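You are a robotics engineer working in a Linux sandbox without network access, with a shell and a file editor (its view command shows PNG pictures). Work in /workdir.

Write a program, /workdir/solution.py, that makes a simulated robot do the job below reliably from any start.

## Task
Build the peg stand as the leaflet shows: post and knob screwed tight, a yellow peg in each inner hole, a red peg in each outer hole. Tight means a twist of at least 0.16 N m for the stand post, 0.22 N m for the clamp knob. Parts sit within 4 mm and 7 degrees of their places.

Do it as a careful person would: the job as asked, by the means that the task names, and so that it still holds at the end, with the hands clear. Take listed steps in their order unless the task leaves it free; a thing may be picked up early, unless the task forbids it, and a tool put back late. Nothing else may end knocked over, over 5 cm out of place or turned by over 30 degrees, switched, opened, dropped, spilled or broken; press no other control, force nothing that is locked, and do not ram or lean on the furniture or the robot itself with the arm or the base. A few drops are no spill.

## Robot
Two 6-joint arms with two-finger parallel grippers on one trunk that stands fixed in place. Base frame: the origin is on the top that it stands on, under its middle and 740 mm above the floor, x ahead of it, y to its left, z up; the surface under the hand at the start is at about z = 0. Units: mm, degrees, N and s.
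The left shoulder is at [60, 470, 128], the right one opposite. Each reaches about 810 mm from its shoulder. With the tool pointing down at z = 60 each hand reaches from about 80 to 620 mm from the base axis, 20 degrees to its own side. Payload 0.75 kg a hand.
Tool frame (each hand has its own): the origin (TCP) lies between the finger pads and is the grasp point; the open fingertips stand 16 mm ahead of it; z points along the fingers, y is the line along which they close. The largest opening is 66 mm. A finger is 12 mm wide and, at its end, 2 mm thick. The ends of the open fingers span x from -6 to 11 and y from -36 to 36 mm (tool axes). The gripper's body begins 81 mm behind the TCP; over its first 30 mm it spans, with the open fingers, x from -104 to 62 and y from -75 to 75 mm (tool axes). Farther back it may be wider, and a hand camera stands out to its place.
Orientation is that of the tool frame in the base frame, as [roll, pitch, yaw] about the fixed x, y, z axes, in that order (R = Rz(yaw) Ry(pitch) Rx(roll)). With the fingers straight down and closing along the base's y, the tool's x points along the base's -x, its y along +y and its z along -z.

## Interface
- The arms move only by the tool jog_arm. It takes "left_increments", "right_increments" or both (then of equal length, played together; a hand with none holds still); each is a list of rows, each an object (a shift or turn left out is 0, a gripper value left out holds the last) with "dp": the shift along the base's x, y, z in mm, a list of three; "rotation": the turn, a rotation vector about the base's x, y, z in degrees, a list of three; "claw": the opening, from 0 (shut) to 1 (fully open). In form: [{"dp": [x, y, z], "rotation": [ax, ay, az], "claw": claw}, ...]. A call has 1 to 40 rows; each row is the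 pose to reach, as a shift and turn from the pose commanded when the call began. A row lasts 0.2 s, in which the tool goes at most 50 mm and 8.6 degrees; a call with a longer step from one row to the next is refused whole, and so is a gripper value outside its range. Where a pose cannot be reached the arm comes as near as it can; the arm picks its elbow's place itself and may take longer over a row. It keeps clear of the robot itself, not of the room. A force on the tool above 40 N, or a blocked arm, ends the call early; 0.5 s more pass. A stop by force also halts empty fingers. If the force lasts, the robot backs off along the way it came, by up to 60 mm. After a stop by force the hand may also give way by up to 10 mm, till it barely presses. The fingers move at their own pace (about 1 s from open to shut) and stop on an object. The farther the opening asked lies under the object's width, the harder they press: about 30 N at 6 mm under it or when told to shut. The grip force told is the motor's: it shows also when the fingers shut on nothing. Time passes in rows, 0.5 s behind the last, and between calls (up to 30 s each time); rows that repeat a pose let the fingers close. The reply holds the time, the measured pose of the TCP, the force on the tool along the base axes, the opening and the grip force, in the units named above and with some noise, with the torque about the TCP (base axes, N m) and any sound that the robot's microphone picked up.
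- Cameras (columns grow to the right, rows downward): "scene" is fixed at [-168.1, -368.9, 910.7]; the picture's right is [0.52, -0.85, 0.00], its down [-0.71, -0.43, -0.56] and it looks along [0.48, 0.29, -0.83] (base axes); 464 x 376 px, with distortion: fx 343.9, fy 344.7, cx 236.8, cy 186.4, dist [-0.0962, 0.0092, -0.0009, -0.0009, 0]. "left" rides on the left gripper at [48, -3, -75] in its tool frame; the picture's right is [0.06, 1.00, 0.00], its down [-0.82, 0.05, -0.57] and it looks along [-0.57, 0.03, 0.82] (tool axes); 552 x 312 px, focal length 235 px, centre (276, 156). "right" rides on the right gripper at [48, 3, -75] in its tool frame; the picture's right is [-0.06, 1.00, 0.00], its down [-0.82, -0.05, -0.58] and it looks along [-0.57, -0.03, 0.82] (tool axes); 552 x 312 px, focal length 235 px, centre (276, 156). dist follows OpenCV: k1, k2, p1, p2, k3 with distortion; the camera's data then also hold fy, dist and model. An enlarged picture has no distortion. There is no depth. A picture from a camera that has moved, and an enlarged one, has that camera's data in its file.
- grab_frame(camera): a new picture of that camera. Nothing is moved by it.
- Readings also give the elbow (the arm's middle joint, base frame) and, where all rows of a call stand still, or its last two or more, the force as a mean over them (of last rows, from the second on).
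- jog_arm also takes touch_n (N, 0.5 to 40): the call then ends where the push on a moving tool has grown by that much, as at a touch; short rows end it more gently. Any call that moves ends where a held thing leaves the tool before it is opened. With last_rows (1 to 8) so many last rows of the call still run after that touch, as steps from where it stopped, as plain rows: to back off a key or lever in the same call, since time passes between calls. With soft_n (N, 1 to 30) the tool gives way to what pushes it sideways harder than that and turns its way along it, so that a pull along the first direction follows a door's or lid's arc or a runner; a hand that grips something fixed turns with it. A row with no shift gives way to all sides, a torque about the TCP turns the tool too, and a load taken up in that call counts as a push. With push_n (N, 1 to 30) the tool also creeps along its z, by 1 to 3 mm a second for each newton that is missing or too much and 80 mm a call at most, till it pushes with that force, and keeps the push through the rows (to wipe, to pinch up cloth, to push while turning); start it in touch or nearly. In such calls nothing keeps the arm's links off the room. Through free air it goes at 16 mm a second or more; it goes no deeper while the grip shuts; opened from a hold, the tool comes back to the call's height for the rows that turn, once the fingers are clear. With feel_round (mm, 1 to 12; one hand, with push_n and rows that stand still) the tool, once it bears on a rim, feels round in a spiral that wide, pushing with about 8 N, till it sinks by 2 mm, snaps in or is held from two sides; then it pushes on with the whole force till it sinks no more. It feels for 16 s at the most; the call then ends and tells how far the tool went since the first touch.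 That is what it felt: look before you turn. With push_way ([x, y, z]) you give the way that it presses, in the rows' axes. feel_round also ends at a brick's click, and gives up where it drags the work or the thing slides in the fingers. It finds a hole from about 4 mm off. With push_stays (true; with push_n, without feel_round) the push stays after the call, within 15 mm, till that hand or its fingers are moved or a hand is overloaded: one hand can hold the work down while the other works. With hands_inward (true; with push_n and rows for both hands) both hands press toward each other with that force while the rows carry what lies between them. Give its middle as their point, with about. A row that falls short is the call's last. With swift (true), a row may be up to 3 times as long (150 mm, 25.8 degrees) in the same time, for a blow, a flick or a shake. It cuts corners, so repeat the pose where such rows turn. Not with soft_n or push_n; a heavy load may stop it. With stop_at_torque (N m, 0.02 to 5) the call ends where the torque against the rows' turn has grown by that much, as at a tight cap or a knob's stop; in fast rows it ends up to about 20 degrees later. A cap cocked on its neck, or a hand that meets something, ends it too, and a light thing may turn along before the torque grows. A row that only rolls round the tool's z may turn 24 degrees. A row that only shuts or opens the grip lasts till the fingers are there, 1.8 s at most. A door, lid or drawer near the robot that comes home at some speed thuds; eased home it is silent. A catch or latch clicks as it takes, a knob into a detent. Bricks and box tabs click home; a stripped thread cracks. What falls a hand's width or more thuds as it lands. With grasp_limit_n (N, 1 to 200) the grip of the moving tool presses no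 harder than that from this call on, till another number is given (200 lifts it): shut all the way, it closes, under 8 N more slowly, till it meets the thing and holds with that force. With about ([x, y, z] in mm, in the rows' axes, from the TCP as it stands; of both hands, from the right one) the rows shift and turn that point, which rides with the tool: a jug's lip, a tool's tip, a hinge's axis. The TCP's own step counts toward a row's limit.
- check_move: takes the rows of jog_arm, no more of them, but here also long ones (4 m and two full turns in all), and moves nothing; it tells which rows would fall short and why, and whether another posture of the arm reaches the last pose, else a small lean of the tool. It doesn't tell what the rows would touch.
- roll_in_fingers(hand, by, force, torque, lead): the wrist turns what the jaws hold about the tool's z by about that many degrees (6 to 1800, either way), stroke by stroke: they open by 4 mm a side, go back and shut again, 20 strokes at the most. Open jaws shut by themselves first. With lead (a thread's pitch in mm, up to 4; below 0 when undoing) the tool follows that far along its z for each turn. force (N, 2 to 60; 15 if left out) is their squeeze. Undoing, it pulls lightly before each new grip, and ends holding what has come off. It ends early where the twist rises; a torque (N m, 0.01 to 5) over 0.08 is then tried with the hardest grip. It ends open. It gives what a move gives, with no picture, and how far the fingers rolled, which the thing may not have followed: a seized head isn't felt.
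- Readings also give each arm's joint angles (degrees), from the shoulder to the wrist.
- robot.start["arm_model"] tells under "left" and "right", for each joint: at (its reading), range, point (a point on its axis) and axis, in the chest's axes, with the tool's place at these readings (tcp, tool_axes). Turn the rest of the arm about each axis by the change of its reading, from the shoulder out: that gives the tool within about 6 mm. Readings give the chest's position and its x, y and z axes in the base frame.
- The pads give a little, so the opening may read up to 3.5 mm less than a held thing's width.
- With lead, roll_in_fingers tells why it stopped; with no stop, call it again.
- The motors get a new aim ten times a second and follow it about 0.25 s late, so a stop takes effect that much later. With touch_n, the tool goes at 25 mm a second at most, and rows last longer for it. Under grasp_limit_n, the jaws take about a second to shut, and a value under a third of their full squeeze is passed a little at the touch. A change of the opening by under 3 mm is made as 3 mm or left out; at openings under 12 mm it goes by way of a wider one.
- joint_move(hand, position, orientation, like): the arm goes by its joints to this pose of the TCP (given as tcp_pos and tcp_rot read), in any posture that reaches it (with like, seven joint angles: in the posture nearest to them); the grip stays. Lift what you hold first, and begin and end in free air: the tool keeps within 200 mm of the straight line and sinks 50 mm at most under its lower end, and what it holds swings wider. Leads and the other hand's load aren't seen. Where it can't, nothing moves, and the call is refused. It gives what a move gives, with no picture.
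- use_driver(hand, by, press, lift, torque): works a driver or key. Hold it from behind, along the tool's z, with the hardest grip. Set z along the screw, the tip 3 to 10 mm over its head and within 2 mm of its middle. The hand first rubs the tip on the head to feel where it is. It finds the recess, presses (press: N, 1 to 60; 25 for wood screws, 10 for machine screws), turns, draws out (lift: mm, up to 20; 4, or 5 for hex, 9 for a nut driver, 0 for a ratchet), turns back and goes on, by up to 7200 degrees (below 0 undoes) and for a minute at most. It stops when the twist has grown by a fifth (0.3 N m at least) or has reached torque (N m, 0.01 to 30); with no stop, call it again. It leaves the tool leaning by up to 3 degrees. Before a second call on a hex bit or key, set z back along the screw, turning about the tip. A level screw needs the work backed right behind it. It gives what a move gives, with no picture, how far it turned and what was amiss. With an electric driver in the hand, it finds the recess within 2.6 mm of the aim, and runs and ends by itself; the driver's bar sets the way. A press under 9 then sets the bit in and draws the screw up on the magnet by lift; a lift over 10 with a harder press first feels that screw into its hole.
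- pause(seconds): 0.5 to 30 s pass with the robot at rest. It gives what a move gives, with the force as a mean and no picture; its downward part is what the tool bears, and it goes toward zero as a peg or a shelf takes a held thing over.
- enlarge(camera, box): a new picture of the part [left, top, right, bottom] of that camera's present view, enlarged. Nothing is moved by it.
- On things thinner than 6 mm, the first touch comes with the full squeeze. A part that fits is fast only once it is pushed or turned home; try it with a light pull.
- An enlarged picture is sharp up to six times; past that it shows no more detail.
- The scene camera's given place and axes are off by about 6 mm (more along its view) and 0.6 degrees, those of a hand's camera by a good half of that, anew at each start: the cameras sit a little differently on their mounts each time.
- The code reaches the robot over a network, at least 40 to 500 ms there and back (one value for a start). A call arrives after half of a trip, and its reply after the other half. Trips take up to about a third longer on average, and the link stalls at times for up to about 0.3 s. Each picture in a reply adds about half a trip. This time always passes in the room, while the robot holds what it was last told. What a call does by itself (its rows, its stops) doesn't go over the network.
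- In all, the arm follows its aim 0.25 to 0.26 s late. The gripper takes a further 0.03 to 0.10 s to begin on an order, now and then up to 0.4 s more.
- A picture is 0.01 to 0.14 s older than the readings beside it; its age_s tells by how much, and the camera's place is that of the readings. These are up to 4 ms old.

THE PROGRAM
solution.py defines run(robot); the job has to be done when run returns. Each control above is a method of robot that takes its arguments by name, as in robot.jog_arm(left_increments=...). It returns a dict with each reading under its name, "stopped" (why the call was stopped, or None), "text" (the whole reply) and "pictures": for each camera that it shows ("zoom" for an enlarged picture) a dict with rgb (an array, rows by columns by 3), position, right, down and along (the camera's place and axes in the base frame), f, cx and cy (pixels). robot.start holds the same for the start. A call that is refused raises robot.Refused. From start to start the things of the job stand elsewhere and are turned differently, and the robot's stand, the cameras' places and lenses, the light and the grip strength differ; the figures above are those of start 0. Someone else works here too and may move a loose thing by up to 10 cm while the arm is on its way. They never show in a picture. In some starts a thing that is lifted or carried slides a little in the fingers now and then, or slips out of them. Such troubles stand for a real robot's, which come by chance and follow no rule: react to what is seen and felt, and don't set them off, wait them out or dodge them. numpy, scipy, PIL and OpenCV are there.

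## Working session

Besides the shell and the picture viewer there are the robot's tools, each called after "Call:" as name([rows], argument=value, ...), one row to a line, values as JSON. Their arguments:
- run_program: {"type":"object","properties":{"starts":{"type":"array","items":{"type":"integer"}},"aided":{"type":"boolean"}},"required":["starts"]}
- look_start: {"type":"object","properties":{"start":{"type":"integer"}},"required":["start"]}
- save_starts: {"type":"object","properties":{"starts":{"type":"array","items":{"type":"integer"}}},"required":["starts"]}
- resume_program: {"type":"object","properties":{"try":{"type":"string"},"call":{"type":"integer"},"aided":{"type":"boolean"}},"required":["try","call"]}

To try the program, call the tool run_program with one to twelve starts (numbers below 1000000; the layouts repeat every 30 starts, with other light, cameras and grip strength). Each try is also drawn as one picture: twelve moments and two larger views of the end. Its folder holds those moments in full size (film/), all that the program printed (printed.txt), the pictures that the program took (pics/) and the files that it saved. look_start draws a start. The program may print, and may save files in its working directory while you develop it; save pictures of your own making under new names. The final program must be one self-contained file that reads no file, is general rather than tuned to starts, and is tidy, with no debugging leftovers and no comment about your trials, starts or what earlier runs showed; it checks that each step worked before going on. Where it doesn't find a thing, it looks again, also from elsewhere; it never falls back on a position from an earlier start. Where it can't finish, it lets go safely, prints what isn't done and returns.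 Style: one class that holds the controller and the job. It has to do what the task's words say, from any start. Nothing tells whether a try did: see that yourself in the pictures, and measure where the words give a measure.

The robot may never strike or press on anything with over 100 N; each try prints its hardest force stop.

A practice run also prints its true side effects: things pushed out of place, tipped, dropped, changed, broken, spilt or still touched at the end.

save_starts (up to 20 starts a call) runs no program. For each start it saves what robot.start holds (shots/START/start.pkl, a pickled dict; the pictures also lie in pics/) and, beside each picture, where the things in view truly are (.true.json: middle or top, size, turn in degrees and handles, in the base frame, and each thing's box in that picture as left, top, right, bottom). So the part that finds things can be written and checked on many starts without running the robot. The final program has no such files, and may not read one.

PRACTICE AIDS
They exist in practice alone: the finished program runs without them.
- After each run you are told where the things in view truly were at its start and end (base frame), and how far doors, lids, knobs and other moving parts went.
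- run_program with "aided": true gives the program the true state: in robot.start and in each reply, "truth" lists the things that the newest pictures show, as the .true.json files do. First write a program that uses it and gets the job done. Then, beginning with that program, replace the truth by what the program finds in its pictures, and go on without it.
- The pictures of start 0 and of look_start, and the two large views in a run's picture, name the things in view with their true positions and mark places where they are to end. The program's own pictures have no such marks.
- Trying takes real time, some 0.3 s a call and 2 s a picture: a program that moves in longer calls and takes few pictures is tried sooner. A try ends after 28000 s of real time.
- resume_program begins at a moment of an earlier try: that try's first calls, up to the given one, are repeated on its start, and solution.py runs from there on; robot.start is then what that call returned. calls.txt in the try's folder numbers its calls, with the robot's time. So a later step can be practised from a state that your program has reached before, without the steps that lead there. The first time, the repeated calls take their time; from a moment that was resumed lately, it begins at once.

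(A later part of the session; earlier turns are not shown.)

Call:
run_program(starts=[252,253,254,255,256,257,258,259,260,261,262,263])

```text
start 252: the program ran to its end; ended at 1725 s after 948 calls; force stops 0; side effects: none; picture: runs/054_start252/film.png
truly, at the start (base frame, mm): weighted foot middle [314.0, -30.0, 28.0], turned 79.0 degrees; arm hub middle [388.0, 109.0, 25.0], turned -77.0 degrees; peg arm middle [197.0, 158.0, 10.0], turned 10.0 degrees; yellow hanging peg middle [220.0, -193.0, 46.0], turned -94.0 degrees; red hanging peg middle [213.0, -293.0, 46.0], turned -94.0 degrees; peg arm middle [203.0, 323.0, 14.0], turned -96.0 degrees; yellow hanging peg middle [281.0, -248.0, 46.0], turned -94.0 degrees; red hanging peg middle [217.0, -243.0, 46.0], turned -94.0 degrees; peg arm middle [337.0, 259.0, 27.0], turned 131.0 degrees; yellow hanging peg middle [274.0, -348.0, 46.0], turned -94.0 degrees; red hanging peg middle [285.0, -198.0, 46.0], turned -94.0 degrees; peg arm middle [461.0, 307.0, 14.0], turned -96.0 degrees; yellow hanging peg middle [209.0, -343.0, 46.0], turned -94.0 degrees; red hanging peg middle [278.0, -298.0, 46.0], turned -94.0 degrees; stand post middle [339.0, -218.0, 131.0], turned 76.0 degrees; clamp knob middle [341.0, -292.0, 18.0], turned -129.0 degrees
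truly, at the end (base frame, mm): weighted foot middle [274.0, -30.0, 28.0], turned 83.0 degrees; arm hub middle [274.0, -30.0, 251.0], turned 36.0 degrees; peg arm middle [228.0, 34.0, 252.0], turned 126.0 degrees; yellow hanging peg middle [318.0, -91.0, 242.0], turned -52.0 degrees; red hanging peg middle [170.0, -103.0, 241.0], turned 38.0 degrees; peg arm middle [320.0, -94.0, 251.0], turned -54.0 degrees; yellow hanging peg middle [335.0, 14.0, 242.0], turned -147.0 degrees; red hanging peg middle [200.0, 73.0, 242.0], turned -53.0 degrees; peg arm middle [338.0, 16.0, 251.0], turned 35.0 degrees; yellow hanging peg middle [230.0, 31.0, 243.0], turned -55.0 degrees; red hanging peg middle [349.0, -133.0, 242.0], turned -58.0 degrees; peg arm middle [209.0, -75.0, 252.0], turned -145.0 degrees; yellow hanging peg middle [213.0, -73.0, 243.0], turned 35.0 degrees; red hanging peg middle [378.0, 44.0, 242.0], turned -146.0 degrees; stand post middle [274.0, -30.0, 157.0], turned 101.0 degrees; clamp knob middle [274.0, -30.0, 278.0], turned 113.0 degrees
The peg stand is built.

start 253: the program ran to its end; ended at 1648 s after 899 calls; force stops 0; side effects: none; picture: runs/054_start253/film.png
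truly, at the start (base frame, mm): weighted foot middle [285.0, -38.0, 28.0], turned 75.0 degrees; arm hub middle [446.0, -16.0, 25.0], turned 14.0 degrees; peg arm middle [140.0, 253.0, 15.0], turned -90.0 degrees; yellow hanging peg middle [231.0, -196.0, 46.0], turned -88.0 degrees; red hanging peg middle [234.0, -296.0, 46.0], turned -88.0 degrees; peg arm middle [277.0, 122.0, 15.0], turned 1.0 degrees; yellow hanging peg middle [298.0, -244.0, 46.0], turned -88.0 degrees; red hanging peg middle [233.0, -246.0, 46.0], turned -88.0 degrees; peg arm middle [463.0, 287.0, 15.0], turned 129.0 degrees; yellow hanging peg middle [301.0, -344.0, 46.0], turned -88.0 degrees; red hanging peg middle [296.0, -194.0, 46.0], turned -88.0 degrees; peg arm middle [351.0, 289.0, 26.0], turned -55.0 degrees; yellow hanging peg middle [236.0, -346.0, 46.0], turned -88.0 degrees; red hanging peg middle [299.0, -294.0, 46.0], turned -88.0 degrees; stand post middle [460.0, -101.0, 21.0], turned -75.0 degrees; clamp knob middle [414.0, -270.0, 18.0], turned -88.0 degrees
truly, at the end (base frame, mm): weighted foot middle [260.0, -32.0, 28.0], turned 73.0 degrees; arm hub middle [260.0, -32.0, 251.0], turned -59.0 degrees; peg arm middle [194.0, -74.0, 252.0], turned -148.0 degrees; yellow hanging peg middle [298.0, -97.0, 243.0], turned -57.0 degrees; red hanging peg middle [194.0, 77.0, 241.0], turned 123.0 degrees; peg arm middle [329.0, 6.0, 251.0], turned 29.0 degrees; yellow hanging peg middle [197.0, -71.0, 244.0], turned -149.0 degrees; red hanging peg middle [153.0, -99.0, 242.0], turned -146.0 degrees; peg arm middle [219.0, 35.0, 251.0], turned 121.0 degrees; yellow hanging peg middle [222.0, 32.0, 242.0], turned -62.0 degrees; red hanging peg middle [324.0, -142.0, 241.0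], turned -61.0 degrees; peg arm middle [300.0, -100.0, 252.0], turned -60.0 degrees; yellow hanging peg middle [326.0, 4.0, 242.0], turned 31.0 degrees; red hanging peg middle [371.0, 29.0, 241.0], turned -151.0 degrees; stand post middle [260.0, -32.0, 157.0], turned -129.0 degrees; clamp knob middle [260.0, -32.0, 278.0], turned -174.0 degrees
The peg stand is built.

start 254: the program ran to its end; ended at 1815 s after 898 calls; force stops 0; side effects: none; picture: runs/054_start254/film.png
truly, at the start (base frame, mm): weighted foot middle [303.0, -57.0, 28.0], turned -98.0 degrees; arm hub middle [479.0, 8.0, 25.0], turned -74.0 degrees; peg arm middle [289.0, 261.0, 27.0], turned -97.0 degrees; yellow hanging peg middle [245.0, -178.0, 46.0], turned -97.0 degrees; red hanging peg middle [233.0, -277.0, 46.0], turned -97.0 degrees; peg arm middle [349.0, 254.0, 27.0], turned -97.0 degrees; yellow hanging peg middle [304.0, -236.0, 46.0], turned -97.0 degrees; red hanging peg middle [239.0, -228.0, 46.0], turned -97.0 degrees; peg arm middle [313.0, 71.0, 15.0], turned -7.0 degrees; yellow hanging peg middle [291.0, -335.0, 46.0], turned -97.0 degrees; red hanging peg middle [310.0, -186.0, 46.0], turned -97.0 degrees; peg arm middle [514.0, 301.0, 25.0], turned -145.0 degrees; yellow hanging peg middle [227.0, -327.0, 46.0], turned -97.0 degrees; red hanging peg middle [298.0, -285.0, 46.0], turned -97.0 degrees; stand post middle [502.0, -102.0, 21.0], turned -77.0 degrees; clamp knob middle [414.0, -280.0, 18.0], turned -97.0 degrees
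truly, at the end (base frame, mm): weighted foot middle [301.0, -45.0, 28.0], turned -93.0 degrees; arm hub middle [301.0, -45.0, 251.0], turned -144.0 degrees; peg arm middle [239.0, -93.0, 251.0], turned -142.0 degrees; yellow hanging peg middle [362.0, -1.0, 243.0], turned -144.0 degrees; red hanging peg middle [404.0, 29.0, 241.0], turned -144.0 degrees; peg arm middle [347.0, -109.0, 252.0], turned -54.0 degrees; yellow hanging peg middle [345.0, -106.0, 243.0], turned -52.0 degrees; red hanging peg middle [228.0, 59.0, 241.0], turned -53.0 degrees; peg arm middle [256.0, 19.0, 251.0], turned 125.0 degrees; yellow hanging peg middle [258.0, 17.0, 243.0], turned -56.0 degrees; red hanging peg middle [376.0, -148.0, 242.0], turned -55.0 degrees; peg arm middle [365.0, 1.0, 252.0], turned 36.0 degrees; yellow hanging peg middle [242.0, -91.0, 242.0], turned -138.0 degrees; red hanging peg middle [201.0, -123.0, 241.0], turned 37.0 degrees; stand post middle [301.0, -45.0, 157.0], turned -125.0 degrees; clamp knob middle [301.0, -45.0, 278.0], turned 172.0 degrees
The peg stand is built.

start 255: the program ran to its end; ended at 3040 s after 1323 calls; force stops 0; side effects: drip hub on the floor; picture: runs/054_start255/film.png
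truly, at the start (base frame, mm): weighted foot middle [309.0, -19.0, 28.0], turned -25.0 degrees; arm hub middle [483.0, 18.0, 25.0], turned 128.0 degrees; peg arm middle [207.0, 283.0, 11.0], turned 173.0 degrees; yellow hanging peg middle [257.0, -169.0, 46.0], turned -92.0 degrees; red hanging peg middle [254.0, -269.0, 46.0], turned -92.0 degrees; peg arm middle [525.0, 289.0, 15.0], turned 102.0 degrees; yellow hanging peg middle [321.0, -221.0, 46.0], turned -92.0 degrees; red hanging peg middle [256.0, -219.0, 46.0], turned -92.0 degrees; peg arm middle [413.0, 306.0, 26.0], turned -165.0 degrees; yellow hanging peg middle [318.0, -321.0, 46.0], turned -92.0 degrees; red hanging peg middle [322.0, -171.0, 46.0], turned -92.0 degrees; peg arm middle [303.0, 173.0, 15.0], turned 179.0 degrees; yellow hanging peg middle [253.0, -319.0, 46.0], turned -92.0 degrees; red hanging peg middle [319.0, -271.0, 46.0], turned -92.0 degrees; stand post middle [370.0, -178.0, 131.0], turned 3.0 degrees; clamp knob middle [421.0, -245.0, 18.0], turned 103.0 degrees
truly, at the end (base frame, mm): weighted foot middle [298.0, 106.0, 28.0], turned -30.0 degrees; peg arm middle [207.0, 286.0, 11.0], turned 175.0 degrees; yellow hanging peg middle [256.0, -164.0, 46.0], turned -92.0 degrees; red hanging peg middle [253.0, -264.0, 46.0], turned -92.0 degrees; peg arm middle [525.0, 294.0, 15.0], turned 102.0 degrees; yellow hanging peg middle [320.0, -216.0, 46.0], turned -92.0 degrees; red hanging peg middle [255.0, -214.0, 46.0], turned -92.0 degrees; peg arm middle [413.0, 311.0, 26.0], turned -165.0 degrees; yellow hanging peg middle [317.0, -316.0, 46.0], turned -92.0 degrees; red hanging peg middle [321.0, -166.0, 46.0], turned -92.0 degrees; peg arm middle [346.0, 370.0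, 15.0], turned 179.0 degrees; yellow hanging peg middle [252.0, -314.0, 46.0], turned -92.0 degrees; red hanging peg middle [318.0, -266.0, 46.0], turned -92.0 degrees; stand post middle [298.0, 106.0, 157.0], turned 8.0 degrees; clamp knob middle [420.0, -240.0, 18.0], turned 103.0 degrees; yellow t-shirt middle [381.0, 586.0, 32.0], its own corners (two of the hem, then the upper outer ends) [[379.0, 666.0, 1.0], [385.0, 593.0, 1.0], [281.0, 541.0, 1.0], [460.0, 639.0, 1.0]], the middle of its top edge [355.0, 503.0, 5.0], 20% lying open
Trying again: the hub is not rightly between the fingers.
Trying again: the hub is not where it was.
Trying again: the hub is not where it was.
Trying again: cannot find the hub.
Trying again: cannot find the hub.
Trying again: cannot find the hub.
Trying again: cannot find the hub.
Trying again: cannot find the hub.
Trying again: cannot find the hub.
Trying again: cannot find the hub.
Trying again: cannot find the hub.
Trying again: cannot find the hub.
Trying again: cannot find the hub.
Trying again: cannot find the hub.
Trying again: cannot find the hub.
Trying again: cannot find the hub.
Trying again: cannot find the hub.
Trying again: cannot find the hub.
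Trying again: cannot find the hub.
Trying again: cannot find the hub.
Trying again: cannot find the hub.
Trying again: cannot find the hub.
Trying again: cannot find the hub.
Trying again: cannot find the hub.
Trying again: cannot find the hub.
Not done: hub not in its place, knob not in its place, yellow 1 not in its place, yellow 2 not in its place, yellow 3 not in its place, yellow 4 not in its place, red 1 not in its place, red 2 not in its place, red 3 not in its place, red 4 not in its place, arm 1 not in its place, arm 2 not in its place, arm 3 not in its place, arm 4 not in its place, knob not tight, the finished stand not seen

start 256: the program ran to its end; ended at 1830 s after 850 calls; force stops 0; side effects: none; picture: runs/054_start256/film.png
truly, at the start (base frame, mm): weighted foot middle [236.0, 37.0, 28.0], turned -50.0 degrees; arm hub middle [487.0, 27.0, 25.0], turned -32.0 degrees; peg arm middle [225.0, 212.0, 10.0], turned -3.0 degrees; yellow hanging peg middle [254.0, -131.0, 46.0], turned -92.0 degrees; red hanging peg middle [251.0, -231.0, 46.0], turned -92.0 degrees; peg arm middle [176.0, 320.0, 15.0], turned -70.0 degrees; yellow hanging peg middle [317.0, -182.0, 46.0], turned -92.0 degrees; red hanging peg middle [252.0, -181.0, 46.0], turned -92.0 degrees; peg arm middle [368.0, 353.0, 23.0], turned 67.0 degrees; yellow hanging peg middle [315.0, -282.0, 46.0], turned -92.0 degrees; red hanging peg middle [319.0, -132.0, 46.0], turned -92.0 degrees; peg arm middle [441.0, 372.0, 25.0], turned -96.0 degrees; yellow hanging peg middle [250.0, -281.0, 46.0], turned -92.0 degrees; red hanging peg middle [316.0, -232.0, 46.0], turned -92.0 degrees; stand post middle [520.0, -67.0, 20.0], turned 96.0 degrees; clamp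 knob middle [431.0, -216.0, 18.0], turned -92.0 degrees
truly, at the end (base frame, mm): weighted foot middle [261.0, -13.0, 28.0], turned -50.0 degrees; arm hub middle [261.0, -13.0, 251.0], turned -49.0 degrees; peg arm middle [322.0, 37.0, 252.0], turned 39.0 degrees; yellow hanging peg middle [206.0, -63.0, 243.0], turned -140.0 degrees; red hanging peg middle [359.0, 67.0, 241.0], turned -141.0 degrees; peg arm middle [203.0, -66.0, 251.0], turned -137.0 degrees; yellow hanging peg middle [212.0, 43.0, 242.0], turned -49.0 degrees; red hanging peg middle [177.0, 83.0, 241.0], turned -46.0 degrees; peg arm middle [209.0, 46.0, 251.0], turned 131.0 degrees; yellow hanging peg middle [310.0, -70.0, 243.0], turned -49.0 degrees; red hanging peg middle [343.0, -110.0, 242.0], turned -51.0 degrees; peg arm middle [312.0, -73.0, 252.0], turned -50.0 degrees; yellow hanging peg middle [319.0, 35.0, 243.0], turned -141.0 degrees; red hanging peg middle [168.0, -98.0, 242.0], turned -140.0 degrees; stand post middle [261.0, -13.0, 157.0], turned -74.0 degrees; clamp knob middle [261.0, -13.0, 278.0], turned -169.0 degrees
The peg stand is built.

start 257: the program ran to its end; ended at 1962 s after 875 calls; force stops 0; side effects: none; picture: runs/054_start257/film.png
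truly, at the start (base frame, mm): weighted foot middle [234.0, 51.0, 28.0], turned -115.0 degrees; arm hub middle [536.0, -79.0, 23.0], turned -173.0 degrees; peg arm middle [220.0, 234.0, 10.0], turned -8.0 degrees; yellow hanging peg middle [233.0, -118.0, 46.0], turned -91.0 degrees; red hanging peg middle [232.0, -218.0, 46.0], turned -91.0 degrees; peg arm middle [479.0, 355.0, 15.0], turned -98.0 degrees; yellow hanging peg middle [298.0, -168.0, 46.0], turned -91.0 degrees; red hanging peg middle [233.0, -168.0, 46.0], turned -91.0 degrees; peg arm middle [304.0, 395.0, 25.0], turned -97.0 degrees; yellow hanging peg middle [297.0, -268.0, 46.0], turned -91.0 degrees; red hanging peg middle [298.0, -118.0, 46.0], turned -91.0 degrees; peg arm middle [408.0, 322.0, 27.0], turned -91.0 degrees; yellow hanging peg middle [232.0, -268.0, 46.0], turned -91.0 degrees; red hanging peg middle [297.0, -218.0, 46.0], turned -91.0 degrees; stand post middle [412.0, -67.0, 22.0], turned -45.0 degrees; clamp knob middle [412.0, -199.0, 18.0], turned -91.0 degrees
truly, at the end (base frame, mm): weighted foot middle [239.0, -6.0, 28.0], turned -115.0 degrees; arm hub middle [239.0, -6.0, 251.0], turned -151.0 degrees; peg arm middle [171.0, -45.0, 251.0], turned -150.0 degrees; yellow hanging peg middle [275.0, -72.0, 243.0], turned -61.0 degrees; red hanging peg middle [351.0, 56.0, 243.0], turned -151.0 degrees; peg arm middle [277.0, -75.0, 252.0], turned -61.0 degrees; yellow hanging peg middle [174.0, -43.0, 242.0], turned -150.0 degrees; red hanging peg middle [129.0, -69.0, 241.0], turned -150.0 degrees; peg arm middle [308.0, 32.0, 252.0], turned 29.0 degrees; yellow hanging peg middle [203.0, 59.0, 242.0], turned -60.0 degrees; red hanging peg middle [177.0, 104.0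, 241.0], turned -60.0 degrees; peg arm middle [201.0, 63.0, 251.0], turned 120.0 degrees; yellow hanging peg middle [305.0, 30.0, 243.0], turned -154.0 degrees; red hanging peg middle [301.0, -117.0, 242.0], turned -63.0 degrees; stand post middle [239.0, -6.0, 157.0], turned -160.0 degrees; clamp knob middle [239.0, -6.0, 278.0], turned 177.0 degrees
Trying again: the arm 2 is not where it was.
The peg stand is built.

start 258: the program ran to its end; ended at 1627 s after 859 calls; force stops 0; side effects: none; picture: runs/054_start258/film.png
truly, at the start (base frame, mm): weighted foot middle [234.0, 3.0, 28.0], turned 67.0 degrees; arm hub middle [422.0, -17.0, 25.0], turned 50.0 degrees; peg arm middle [225.0, 236.0, 10.0], turned -22.0 degrees; yellow hanging peg middle [207.0, -195.0, 46.0], turned -100.0 degrees; red hanging peg middle [191.0, -294.0, 46.0], turned -100.0 degrees; peg arm middle [255.0, 341.0, 12.0], turned 84.0 degrees; yellow hanging peg middle [263.0, -255.0, 46.0], turned -100.0 degrees; red hanging peg middle [199.0, -245.0, 46.0], turned -100.0 degrees; peg arm middle [539.0, 233.0, 15.0], turned 73.0 degrees; yellow hanging peg middle [246.0, -354.0, 46.0], turned -100.0 degrees; red hanging peg middle [271.0, -206.0, 46.0], turned -100.0 degrees; peg arm middle [443.0, 251.0, 26.0], turned -102.0 degrees; yellow hanging peg middle [182.0, -343.0, 46.0], turned -100.0 degrees; red hanging peg middle [255.0, -305.0, 46.0], turned -100.0 degrees; stand post middle [314.0, -221.0, 22.0], turned 166.0 degrees; clamp knob middle [371.0, -304.0, 18.0], turned -100.0 degrees
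truly, at the end (base frame, mm): weighted foot middle [270.0, -42.0, 28.0], turned 67.0 degrees; arm hub middle [269.0, -41.0, 251.0], turned 129.0 degrees; peg arm middle [207.0, -90.0, 251.0], turned -142.0 degrees; yellow hanging peg middle [328.0, 5.0, 243.0], turned -143.0 degrees; red hanging peg middle [369.0, 37.0, 242.0], turned -142.0 degrees; peg arm middle [331.0, 8.0, 252.0], turned 38.0 degrees; yellow hanging peg middle [316.0, -100.0, 243.0], turned -50.0 degrees; red hanging peg middle [189.0, 57.0, 241.0], turned -52.0 degrees; peg arm middle [318.0, -103.0, 252.0], turned -52.0 degrees; yellow hanging peg middle [222.0, 17.0, 243.0], turned 131.0 degrees; red hanging peg middle [170.0, -120.0, 241.0], turned -139.0 degrees; peg arm middle [220.0, 20.0, 251.0], turned 129.0 degrees; yellow hanging peg middle [210.0, -88.0, 243.0], turned 39.0 degrees; red hanging peg middle [348.0, -141.0, 242.0], turned 127.0 degrees; stand post middle [270.0, -42.0, 157.0], turned -64.0 degrees; clamp knob middle [270.0, -42.0, 278.0], turned 159.0 degrees
The peg stand is built.

start 259: the program ran to its end; ended at 1864 s after 1003 calls; force stops 0; side effects: none; picture: runs/054_start259/film.png
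truly, at the start (base frame, mm): weighted foot middle [215.0, 37.0, 28.0], turned -29.0 degrees; arm hub middle [424.0, -34.0, 25.0], turned -92.0 degrees; peg arm middle [202.0, 340.0, 11.0], turned 100.0 degrees; yellow hanging peg middle [193.0, -152.0, 46.0], turned -98.0 degrees; red hanging peg middle [180.0, -251.0, 46.0], turned -98.0 degrees; peg arm middle [245.0, 184.0, 23.0], turned 168.0 degrees; yellow hanging peg middle [251.0, -210.0, 46.0], turned -98.0 degrees; red hanging peg middle [187.0, -202.0, 46.0], turned -98.0 degrees; peg arm middle [361.0, 271.0, 27.0], turned -98.0 degrees; yellow hanging peg middle [238.0, -310.0, 46.0], turned -98.0 degrees; red hanging peg middle [258.0, -161.0, 46.0], turned -98.0 degrees; peg arm middle [485.0, 292.0, 15.0], turned 63.0 degrees; yellow hanging peg middle [174.0, -301.0, 46.0], turned -98.0 degrees; red hanging peg middle [245.0, -260.0, 46.0], turned -98.0 degrees; stand post middle [386.0, -141.0, 22.0], turned -139.0 degrees; clamp knob middle [382.0, -257.0, 18.0], turned -44.0 degrees
truly, at the end (base frame, mm): weighted foot middle [252.0, -17.0, 28.0], turned -20.0 degrees; arm hub middle [251.0, -17.0, 251.0], turned -135.0 degrees; peg arm middle [306.0, -74.0, 251.0], turned -46.0 degrees; yellow hanging peg middle [199.0, 36.0, 243.0], turned -43.0 degrees; red hanging peg middle [162.0, -108.0, 241.0], turned 44.0 degrees; peg arm middle [196.0, -73.0, 252.0], turned -134.0 degrees; yellow hanging peg middle [305.0, 36.0, 243.0], turned -135.0 degrees; red hanging peg middle [163.0, 74.0, 242.0], turned -46.0 degrees; peg arm middle [307.0, 38.0, 251.0], turned 44.0 degrees; yellow hanging peg middle [303.0, -71.0, 243.0], turned 136.0 degrees; red hanging peg middle [339.0, -108.0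, 241.0], turned -46.0 degrees; peg arm middle [196.0, 39.0, 252.0], turned 134.0 degrees; yellow hanging peg middle [198.0, -71.0, 243.0], turned 45.0 degrees; red hanging peg middle [342.0, 72.0, 241.0], turned -140.0 degrees; stand post middle [252.0, -17.0, 157.0], turned -45.0 degrees; clamp knob middle [252.0, -17.0, 278.0], turned 117.0 degrees
Trying again: the post is not where it was.
Trying again: the post is not where it was.
Trying again: the post is not where it was.
Trying again: the post lies otherwise than planned.
Trying again: the post lies otherwise in the hand than planned.
Trying again: the arm 3 has shifted in the fingers.
The peg stand is built.

start 260: the program ran to its end; ended at 1591 s after 921 calls; force stops 0; side effects: none; picture: runs/054_start260/film.png
truly, at the start (base frame, mm): weighted foot middle [276.0, -2.0, 28.0], turned -9.0 degrees; arm hub middle [472.0, 184.0, 25.0], turned 79.0 degrees; peg arm middle [194.0, 201.0, 26.0], turned 79.0 degrees; yellow hanging peg middle [209.0, -160.0, 46.0], turned -92.0 degrees; red hanging peg middle [206.0, -260.0, 46.0], turned -92.0 degrees; peg arm middle [272.0, 279.0, 27.0], turned -92.0 degrees; yellow hanging peg middle [273.0, -212.0, 46.0], turned -92.0 degrees; red hanging peg middle [208.0, -210.0, 46.0], turned -92.0 degrees; peg arm middle [332.0, 278.0, 27.0], turned -92.0 degrees; yellow hanging peg middle [270.0, -312.0, 46.0], turned -92.0 degrees; red hanging peg middle [274.0, -162.0, 46.0], turned -92.0 degrees; peg arm middle [400.0, 300.0, 27.0], turned -103.0 degrees; yellow hanging peg middle [205.0, -310.0, 46.0], turned -92.0 degrees; red hanging peg middle [271.0, -262.0, 46.0], turned -92.0 degrees; stand post middle [482.0, -65.0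, 20.0], turned 112.0 degrees; clamp knob middle [347.0, -243.0, 18.0], turned -125.0 degrees
truly, at the end (base frame, mm): weighted foot middle [253.0, -24.0, 28.0], turned -9.0 degrees; arm hub middle [254.0, -24.0, 251.0], turned -53.0 degrees; peg arm middle [191.0, -71.0, 251.0], turned -142.0 degrees; yellow hanging peg middle [194.0, -68.0, 244.0], turned -143.0 degrees; red hanging peg middle [177.0, 77.0, 241.0], turned 128.0 degrees; peg arm middle [206.0, 39.0, 251.0], turned 127.0 degrees; yellow hanging peg middle [208.0, 37.0, 243.0], turned -55.0 degrees; red hanging peg middle [153.0, -101.0, 241.0], turned -139.0 degrees; peg arm middle [317.0, 23.0, 252.0], turned 36.0 degrees; yellow hanging peg middle [314.0, 21.0, 243.0], turned 40.0 degrees; red hanging peg middle [330.0, -125.0, 241.0], turned -56.0 degrees; peg arm middle [301.0, -87.0, 252.0], turned -53.0 degrees; yellow hanging peg middle [298.0, -83.0, 243.0], turned 127.0 degrees; red hanging peg middle [355.0, 52.0, 243.0], turned -143.0 degrees; stand post middle [253.0, -24.0, 157.0], turned -88.0 degrees; clamp knob middle [253.0, -24.0, 278.0], turned 166.0 degrees
Trying again: the arm 4 lies otherwise than planned.
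Trying again: the arm 4 lies otherwise in the hand than planned.
The peg stand is built.

start 261: the program ran to its end; ended at 1508 s after 889 calls; force stops 0; side effects: none; picture: runs/054_start261/film.png
truly, at the start (base frame, mm): weighted foot middle [252.0, 52.0, 28.0], turned 125.0 degrees; arm hub middle [546.0, -92.0, 25.0], turned 56.0 degrees; peg arm middle [217.0, 304.0, 27.0], turned -106.0 degrees; yellow hanging peg middle [279.0, -167.0, 46.0], turned -85.0 degrees; red hanging peg middle [287.0, -267.0, 46.0], turned -85.0 degrees; peg arm middle [294.0, 277.0, 27.0], turned -85.0 degrees; yellow hanging peg middle [348.0, -212.0, 46.0], turned -85.0 degrees; red hanging peg middle [283.0, -217.0, 46.0], turned -85.0 degrees; peg arm middle [354.0, 281.0, 27.0], turned -85.0 degrees; yellow hanging peg middle [356.0, -312.0, 46.0], turned -85.0 degrees; red hanging peg middle [344.0, -162.0, 46.0], turned -85.0 degrees; peg arm middle [477.0, 337.0, 22.0], turned -143.0 degrees; yellow hanging peg middle [291.0, -317.0, 46.0], turned -85.0 degrees; red hanging peg middle [352.0, -262.0, 46.0], turned -85.0 degrees; stand post middle [437.0, -143.0, 22.0], turned 15.0 degrees; clamp knob middle [400.0, -228.0, 18.0], turned -77.0 degrees
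truly, at the end (base frame, mm): weighted foot middle [307.0, -60.0, 28.0], turned 128.0 degrees; arm hub middle [308.0, -59.0, 251.0], turned 41.0 degrees; peg arm middle [360.0, -118.0, 252.0], turned -49.0 degrees; yellow hanging peg middle [364.0, -10.0, 243.0], turned -141.0 degrees; red hanging peg middle [404.0, 24.0, 241.0], turned -142.0 degrees; peg arm middle [367.0, -8.0, 251.0], turned 41.0 degrees; yellow hanging peg middle [258.0, -4.0, 242.0], turned -46.0 degrees; red hanging peg middle [224.0, 35.0, 241.0], turned -48.0 degrees; peg arm middle [256.0, -1.0, 251.0], turned 132.0 degrees; yellow hanging peg middle [357.0, -115.0, 244.0], turned -47.0 degrees; red hanging peg middle [214.0, -144.0, 242.0], turned -139.0 degrees; peg arm middle [249.0, -112.0, 252.0], turned -138.0 degrees; yellow hanging peg middle [252.0, -110.0, 243.0], turned -137.0 degrees; red hanging peg middle [391.0, -154.0, 242.0], turned 133.0 degrees; stand post middle [307.0, -60.0, 157.0], turned 12.0 degrees; clamp knob middle [307.0, -60.0, 278.0], turned -167.0 degrees
The peg stand is built.

start 262: the program ran to its end; ended at 1584 s after 913 calls; force stops 0; side effects: none; picture: runs/054_start262/film.png
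truly, at the start (base frame, mm): weighted foot middle [216.0, -28.0, 28.0], turned -19.0 degrees; arm hub middle [380.0, 46.0, 25.0], turned 150.0 degrees; peg arm middle [324.0, 130.0, 15.0], turned 16.0 degrees; yellow hanging peg middle [282.0, -188.0, 46.0], turned -86.0 degrees; red hanging peg middle [288.0, -288.0, 46.0], turned -86.0 degrees; yellow hanging peg middle [350.0, -234.0, 46.0], turned -86.0 degrees; red hanging peg middle [285.0, -238.0, 46.0], turned -86.0 degrees; peg arm middle [364.0, 259.0, 27.0], turned -86.0 degrees; yellow hanging peg middle [356.0, -334.0, 46.0], turned -86.0 degrees; red hanging peg middle [347.0, -184.0, 46.0], turned -86.0 degrees; peg arm middle [424.0, 263.0, 27.0], turned -86.0 degrees; yellow hanging peg middle [291.0, -338.0, 46.0], turned -86.0 degrees; red hanging peg middle [353.0, -284.0, 46.0], turned -86.0 degrees; stand post middle [547.0, -57.0, 19.0], turned -17.0 degrees; clamp knob middle [466.0, -257.0, 18.0], turned -86.0 degrees; yellow t-shirt middle [333.0, 572.0, 32.0], its own corners (two of the hem, then the upper outer ends) [[323.0, 651.0, 1.0], [336.0, 579.0, 1.0], [237.0, 517.0, 1.0], [406.0, 632.0, 1.0]], the middle of its top edge [315.0, 487.0, 5.0], 20% lying open
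truly, at the end (base frame, mm): weighted foot middle [304.0, -59.0, 28.0], turned -17.0 degrees; arm hub middle [304.0, -58.0, 251.0], turned 34.0 degrees; peg arm middle [347.0, -124.0, 252.0], turned -56.0 degrees; yellow hanging peg middle [346.0, -121.0, 244.0], turned -57.0 degrees; red hanging peg middle [375.0, -163.0, 242.0], turned -58.0 degrees; peg arm middle [238.0, -102.0, 252.0], turned -147.0 degrees; yellow hanging peg middle [241.0, -100.0, 243.0], turned -148.0 degrees; red hanging peg middle [198.0, -128.0, 243.0], turned -144.0 degrees; peg arm middle [370.0, -16.0, 251.0], turned 33.0 degrees; yellow hanging peg middle [262.0, 5.0, 243.0], turned -58.0 degrees; red hanging peg middle [233.0, 48.0, 242.0], turned -53.0 degrees; peg arm middle [260.0, 7.0, 251.0], turned 124.0 degrees; yellow hanging peg middle [367.0, -18.0, 242.0], turned -146.0 degrees; red hanging peg middle [411.0, 11.0, 242.0], turned -146.0 degrees; stand post middle [304.0, -59.0, 157.0], turned -149.0 degrees; clamp knob middle [304.0, -59.0, 278.0], turned -163.0 degrees
Trying again: the arm 3 is not where it was.
Trying again: the arm 3 is not where it was.
Trying again: the foot is not where it was.
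The peg stand is built.

start 263: the program ran to its end; ended at 2001 s after 1085 calls; force stops 0; side effects: none; picture: runs/054_start263/film.png
truly, at the start (base frame, mm): weighted foot middle [218.0, 70.0, 28.0], turned 92.0 degrees; arm hub middle [424.0, 2.0, 25.0], turned -33.0 degrees; peg arm middle [191.0, 341.0, 10.0], turned 17.0 degrees; yellow hanging peg middle [269.0, -158.0, 46.0], turned -87.0 degrees; red hanging peg middle [274.0, -258.0, 46.0], turned -87.0 degrees; peg arm middle [351.0, 140.0, 15.0], turned 73.0 degrees; yellow hanging peg middle [337.0, -204.0, 46.0], turned -87.0 degrees; red hanging peg middle [272.0, -208.0, 46.0], turned -87.0 degrees; peg arm middle [356.0, 289.0, 27.0], turned -87.0 degrees; yellow hanging peg middle [342.0, -304.0, 46.0], turned -87.0 degrees; red hanging peg middle [334.0, -155.0, 46.0], turned -87.0 degrees; peg arm middle [217.0, 227.0, 22.0], turned 131.0 degrees; yellow hanging peg middle [277.0, -308.0, 46.0], turned -87.0 degrees; red hanging peg middle [339.0, -254.0, 46.0], turned -87.0 degrees; stand post middle [413.0, -154.0, 22.0], turned -104.0 degrees; clamp knob middle [453.0, -229.0, 18.0], turned -87.0 degrees
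truly, at the end (base frame, mm): weighted foot middle [276.0, -42.0, 28.0], turned 103.0 degrees; arm hub middle [276.0, -41.0, 251.0], turned 1.0 degrees; peg arm middle [354.0, -39.0, 251.0], turned 2.0 degrees; yellow hanging peg middle [351.0, -39.0, 242.0], turned 2.0 degrees; red hanging peg middle [272.0, 85.0, 241.0], turned -90.0 degrees; peg arm middle [279.0, -120.0, 251.0], turned -87.0 degrees; yellow hanging peg middle [279.0, -116.0, 242.0], turned -88.0 degrees; red hanging peg middle [282.0, -168.0, 241.0], turned -88.0 degrees; peg arm middle [197.0, -44.0, 251.0], turned -178.0 degrees; yellow hanging peg middle [201.0, -43.0, 243.0], turned -178.0 degrees; red hanging peg middle [149.0, -46.0, 241.0], turned -178.0 degrees; peg arm middle [273.0, 37.0, 252.0], turned 91.0 degrees; yellow hanging peg middle [274.0, 33.0, 244.0], turned -90.0 degrees; red hanging peg middle [403.0, -37.0, 242.0], turned -178.0 degrees; stand post middle [275.0, -42.0, 157.0], turned -126.0 degrees; clamp knob middle [275.0, -42.0, 278.0], turned -157.0 degrees
Trying again: the arm 3 is not where it was.
Trying again: the arm 1 does not go in.
Trying again: the arm 1 does not go in.
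Trying again: the arm 1 does not go in.
Trying again: the arm 1 does not go in.
The peg stand is built.
```

```bash
cd /workdir; ls runs/054_start255 | head; cat runs/054_start255/printed.txt | head -40; ls runs/054_start255/pics | wc -l; wc -l runs/054_start255/calls.txt; cmp solution.py solution_054.py; wc solution.py
```

```text
calls.txt
film
film.png
pics
printed.txt
solution.py
Trying again: the hub is not rightly between the fingers.
Trying again: the hub is not where it was.
Trying again: the hub is not where it was.
Trying again: cannot find the hub.
Trying again: cannot find the hub.
Trying again: cannot find the hub.
Trying again: cannot find the hub.
Trying again: cannot find the hub.
Trying again: cannot find the hub.
Trying again: cannot find the hub.
Trying again: cannot find the hub.
Trying again: cannot find the hub.
Trying again: cannot find the hub.
Trying again: cannot find the hub.
Trying again: cannot find the hub.
Trying again: cannot find the hub.
Trying again: cannot find the hub.
Trying again: cannot find the hub.
Trying again: cannot find the hub.
Trying again: cannot find the hub.
Trying again: cannot find the hub.
Trying again: cannot find the hub.
Trying again: cannot find the hub.
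Trying again: cannot find the hub.
Trying again: cannot find the hub.
Not done: hub not in its place, knob not in its place, yellow 1 not in its place, yellow 2 not in its place, yellow 3 not in its place, yellow 4 not in its place, red 1 not in its place, red 2 not in its place, red 3 not in its place, red 4 not in its place, arm 1 not in its place, arm 2 not in its place, arm 3 not in its place, arm 4 not in its place, knob not tight, the finished stand not seen
988
1323 runs/054_start255/calls.txt
  2361  15801 127726 solution.py
```

View /workdir/runs/054_start255/film.png

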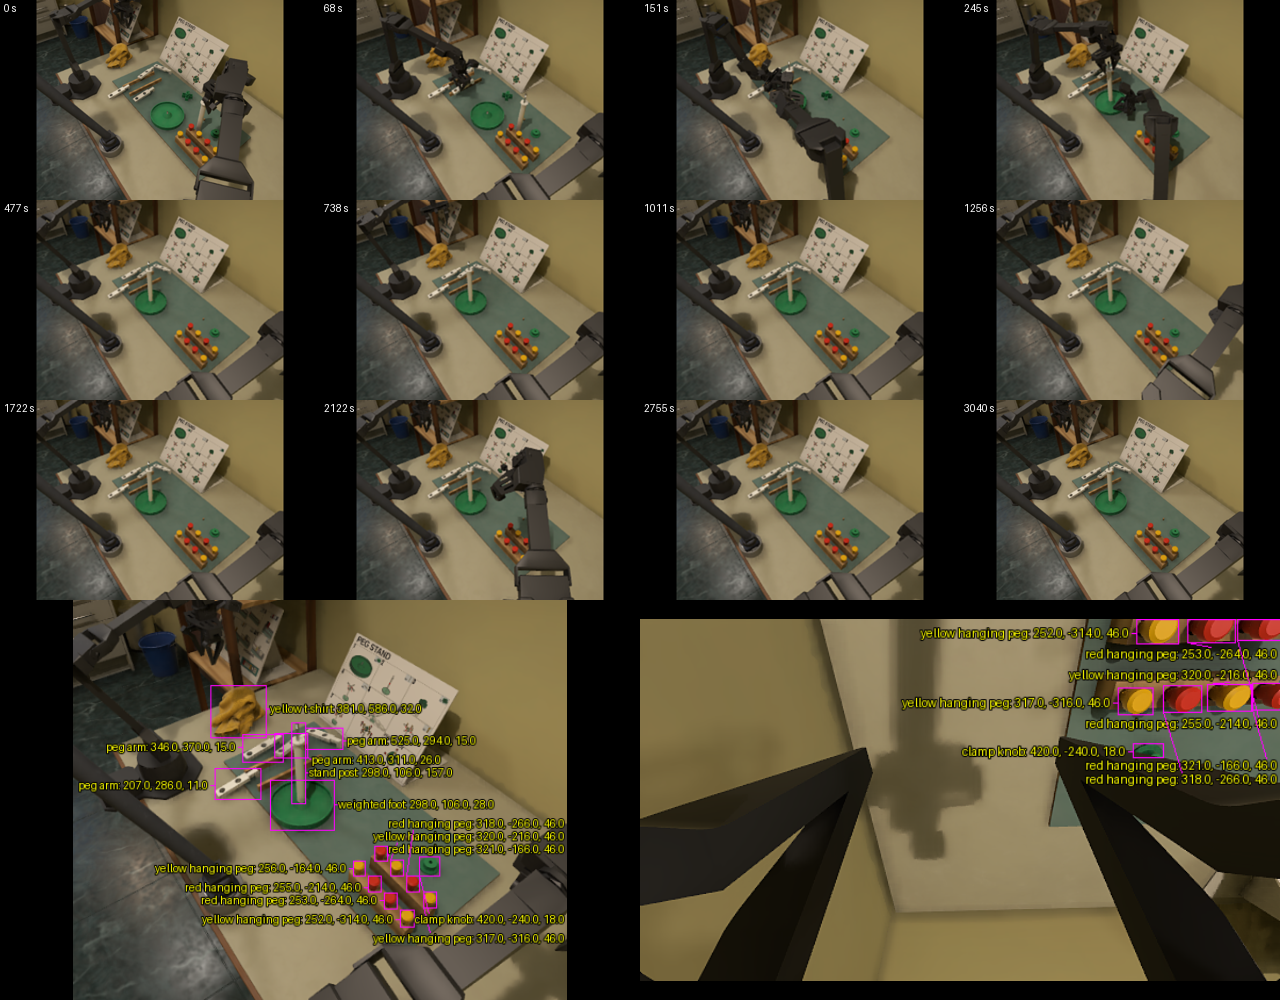

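```bash
cd /workdir; awk '{print}' runs/054_start255/calls.txt | head -5 | cut -c1-250; grep -n -i -E "thud|slid|left the|leaves" runs/054_start255/calls.txt | head; sed -n 150,290p runs/054_start255/calls.txt | cut -c1-150
```

```text
1 0.1 s enlarge
2 1.7 s jog_arm
3 2.9 s jog_arm
4 4.8 s jog_arm
5 9.1 s jog_arm
150 258.5 s jog_arm
151 259.5 s jog_arm
152 260.9 s jog_arm
153 262.3 s jog_arm
154 263.7 s jog_arm
155 264.7 s jog_arm
156 266.3 s jog_arm
157 267.7 s jog_arm
158 269.0 s jog_arm
159 270.7 s jog_arm
160 274.7 s jog_arm
161 276.7 s jog_arm
162 278.6 s jog_arm
163 278.7 s enlarge
164 283.4 s jog_arm
165 287.6 s jog_arm
166 289.0 s jog_arm
167 294.1 s jog_arm
168 294.1 s enlarge
169 295.9 s jog_arm
170 296.0 s enlarge
171 297.9 s jog_arm
172 299.1 s jog_arm
173 300.3 s jog_arm
174 301.5 s jog_arm
175 302.7 s jog_arm
176 303.9 s jog_arm
177 305.6 s jog_arm
178 305.7 s enlarge
179 306.1 s enlarge
180 311.6 s jog_arm
181 312.4 s jog_arm
182 315.6 s jog_arm
183 318.9 s jog_arm
184 318.9 s enlarge
185 320.7 s jog_arm
186 320.8 s enlarge
187 322.8 s jog_arm
188 324.3 s jog_arm
189 326.5 s jog_arm
190 326.6 s enlarge
191 328.8 s jog_arm
192 331.4 s jog_arm
193 333.0 s jog_arm
194 333.1 s enlarge
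195 334.0 s jog_arm
196 338.6 s jog_arm
197 338.7 s enlarge
198 339.1 s enlarge
199 339.4 s enlarge
200 339.7 s enlarge
201 340.6 s jog_arm
202 342.5 s jog_arm
203 347.3 s jog_arm
204 347.4 s enlarge
205 348.9 s jog_arm
206 349.0 s enlarge
207 349.2 s enlarge
208 350.5 s jog_arm
209 351.7 s jog_arm
210 352.9 s jog_arm
211 354.7 s jog_arm
212 356.5 s jog_arm
213 358.5 s jog_arm
214 359.7 s jog_arm
215 360.9 s jog_arm
216 362.9 s jog_arm
217 363.0 s enlarge
218 365.5 s jog_arm
219 365.6 s enlarge
220 367.1 s jog_arm
221 367.2 s enlarge
222 368.8 s jog_arm
223 370.8 s jog_arm
224 370.9 s enlarge
225 371.1 s enlarge
226 372.5 s jog_arm
227 375.8 s jog_arm
228 378.9 s jog_arm
229 379.0 s enlarge
230 379.4 s enlarge
231 380.8 s jog_arm
232 384.2 s jog_arm
233 385.6 s joint_move
234 387.0 s joint_move
235 388.3 s joint_move
236 389.5 s joint_move
237 391.0 s joint_move
238 392.4 s joint_move
239 396.4 s jog_arm
240 396.5 s enlarge
241 396.8 s enlarge
242 397.4 s enlarge
243 397.7 s enlarge
244 399.3 s jog_arm
245 404.9 s jog_arm
246 405.7 s jog_arm
247 407.0 s jog_arm
248 407.1 s enlarge
249 407.3 s enlarge
250 408.7 s jog_arm
251 409.9 s joint_move
252 411.3 s joint_move
253 412.2 s joint_move
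254 413.6 s joint_move
255 414.7 s joint_move
256 414.8 s enlarge
257 415.2 s enlarge
258 416.6 s jog_arm
259 420.7 s jog_arm
260 422.5 s jog_arm
261 422.6 s enlarge
262 423.0 s enlarge
263 423.7 s enlarge
264 424.1 s enlarge
265 428.5 s jog_arm
266 430.6 s jog_arm
267 430.6 s enlarge
268 433.0 s jog_arm
269 433.1 s enlarge
270 435.9 s jog_arm
271 436.1 s enlarge
272 439.3 s jog_arm
273 439.3 s enlarge
274 442.1 s jog_arm
275 442.2 s enlarge
276 444.6 s jog_arm
277 447.0 s jog_arm
278 447.1 s enlarge
279 452.6 s jog_arm
280 457.2 s jog_arm
281 461.7 s jog_arm
282 461.8 s enlarge
283 467.2 s jog_arm
284 471.4 s jog_arm
285 471.5 s enlarge
286 476.6 s jog_arm
287 481.5 s jog_arm
288 481.6 s enlarge
289 487.6 s jog_arm
290 490.9 s jog_arm
```

```bash
cd /workdir; ls runs/054_start255/pics | grep png | head -120 | tr '\n' ' '
```

```text
000_left.png 000_right.png 000_scene.png 001_zoom.png 007_zoom.png 008_zoom.png 010_zoom.png 012_zoom.png 015_zoom.png 019_zoom.png 020_zoom.png 022_zoom.png 025_zoom.png 027_zoom.png 030_zoom.png 031_zoom.png 032_zoom.png 036_zoom.png 039_zoom.png 044_zoom.png 046_zoom.png 057_zoom.png 060_zoom.png 071_zoom.png 072_zoom.png 083_zoom.png 085_zoom.png 090_zoom.png 092_zoom.png 097_zoom.png 099_zoom.png 1000_zoom.png 1002_zoom.png 1003_zoom.png 1004_zoom.png 1008_zoom.png 100_zoom.png 1010_zoom.png 1012_zoom.png 1014_zoom.png 1016_zoom.png 1018_zoom.png 1022_zoom.png 1025_zoom.png 1028_zoom.png 1032_zoom.png 1036_zoom.png 1038_zoom.png 1040_zoom.png 1044_zoom.png 1046_zoom.png 1049_zoom.png 1051_zoom.png 1052_zoom.png 1053_zoom.png 1057_zoom.png 1059_zoom.png 1061_zoom.png 1063_zoom.png 1065_zoom.png 1067_zoom.png 1071_zoom.png 1074_zoom.png 1077_zoom.png 1081_zoom.png 1085_zoom.png 1087_zoom.png 1089_zoom.png 1093_zoom.png 1095_zoom.png 1098_zoom.png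 1100_zoom.png 1101_zoom.png 1102_zoom.png 1106_zoom.png 1108_zoom.png 1110_zoom.png 1112_zoom.png 1114_zoom.png 1116_zoom.png 1120_zoom.png 1123_zoom.png 1126_zoom.png 112_zoom.png 1130_zoom.png 1134_zoom.png 1136_zoom.png 1138_zoom.png 1142_zoom.png 1144_zoom.png 1147_zoom.png 1149_zoom.png 1150_zoom.png 1151_zoom.png 1155_zoom.png 1157_zoom.png 1159_zoom.png 115_zoom.png 1161_zoom.png 1163_zoom.png 1165_zoom.png 1168_zoom.png 1172_zoom.png 1175_zoom.png 1179_zoom.png 1183_zoom.png 1185_zoom.png 1187_zoom.png 1191_zoom.png 1193_zoom.png 1196_zoom.png 1198_zoom.png 1199_zoom.png 1200_zoom.png 1204_zoom.png 1206_zoom.png 1208_zoom.png 1210_zoom.png 1212_zoom.png 1214_zoom.png 
```

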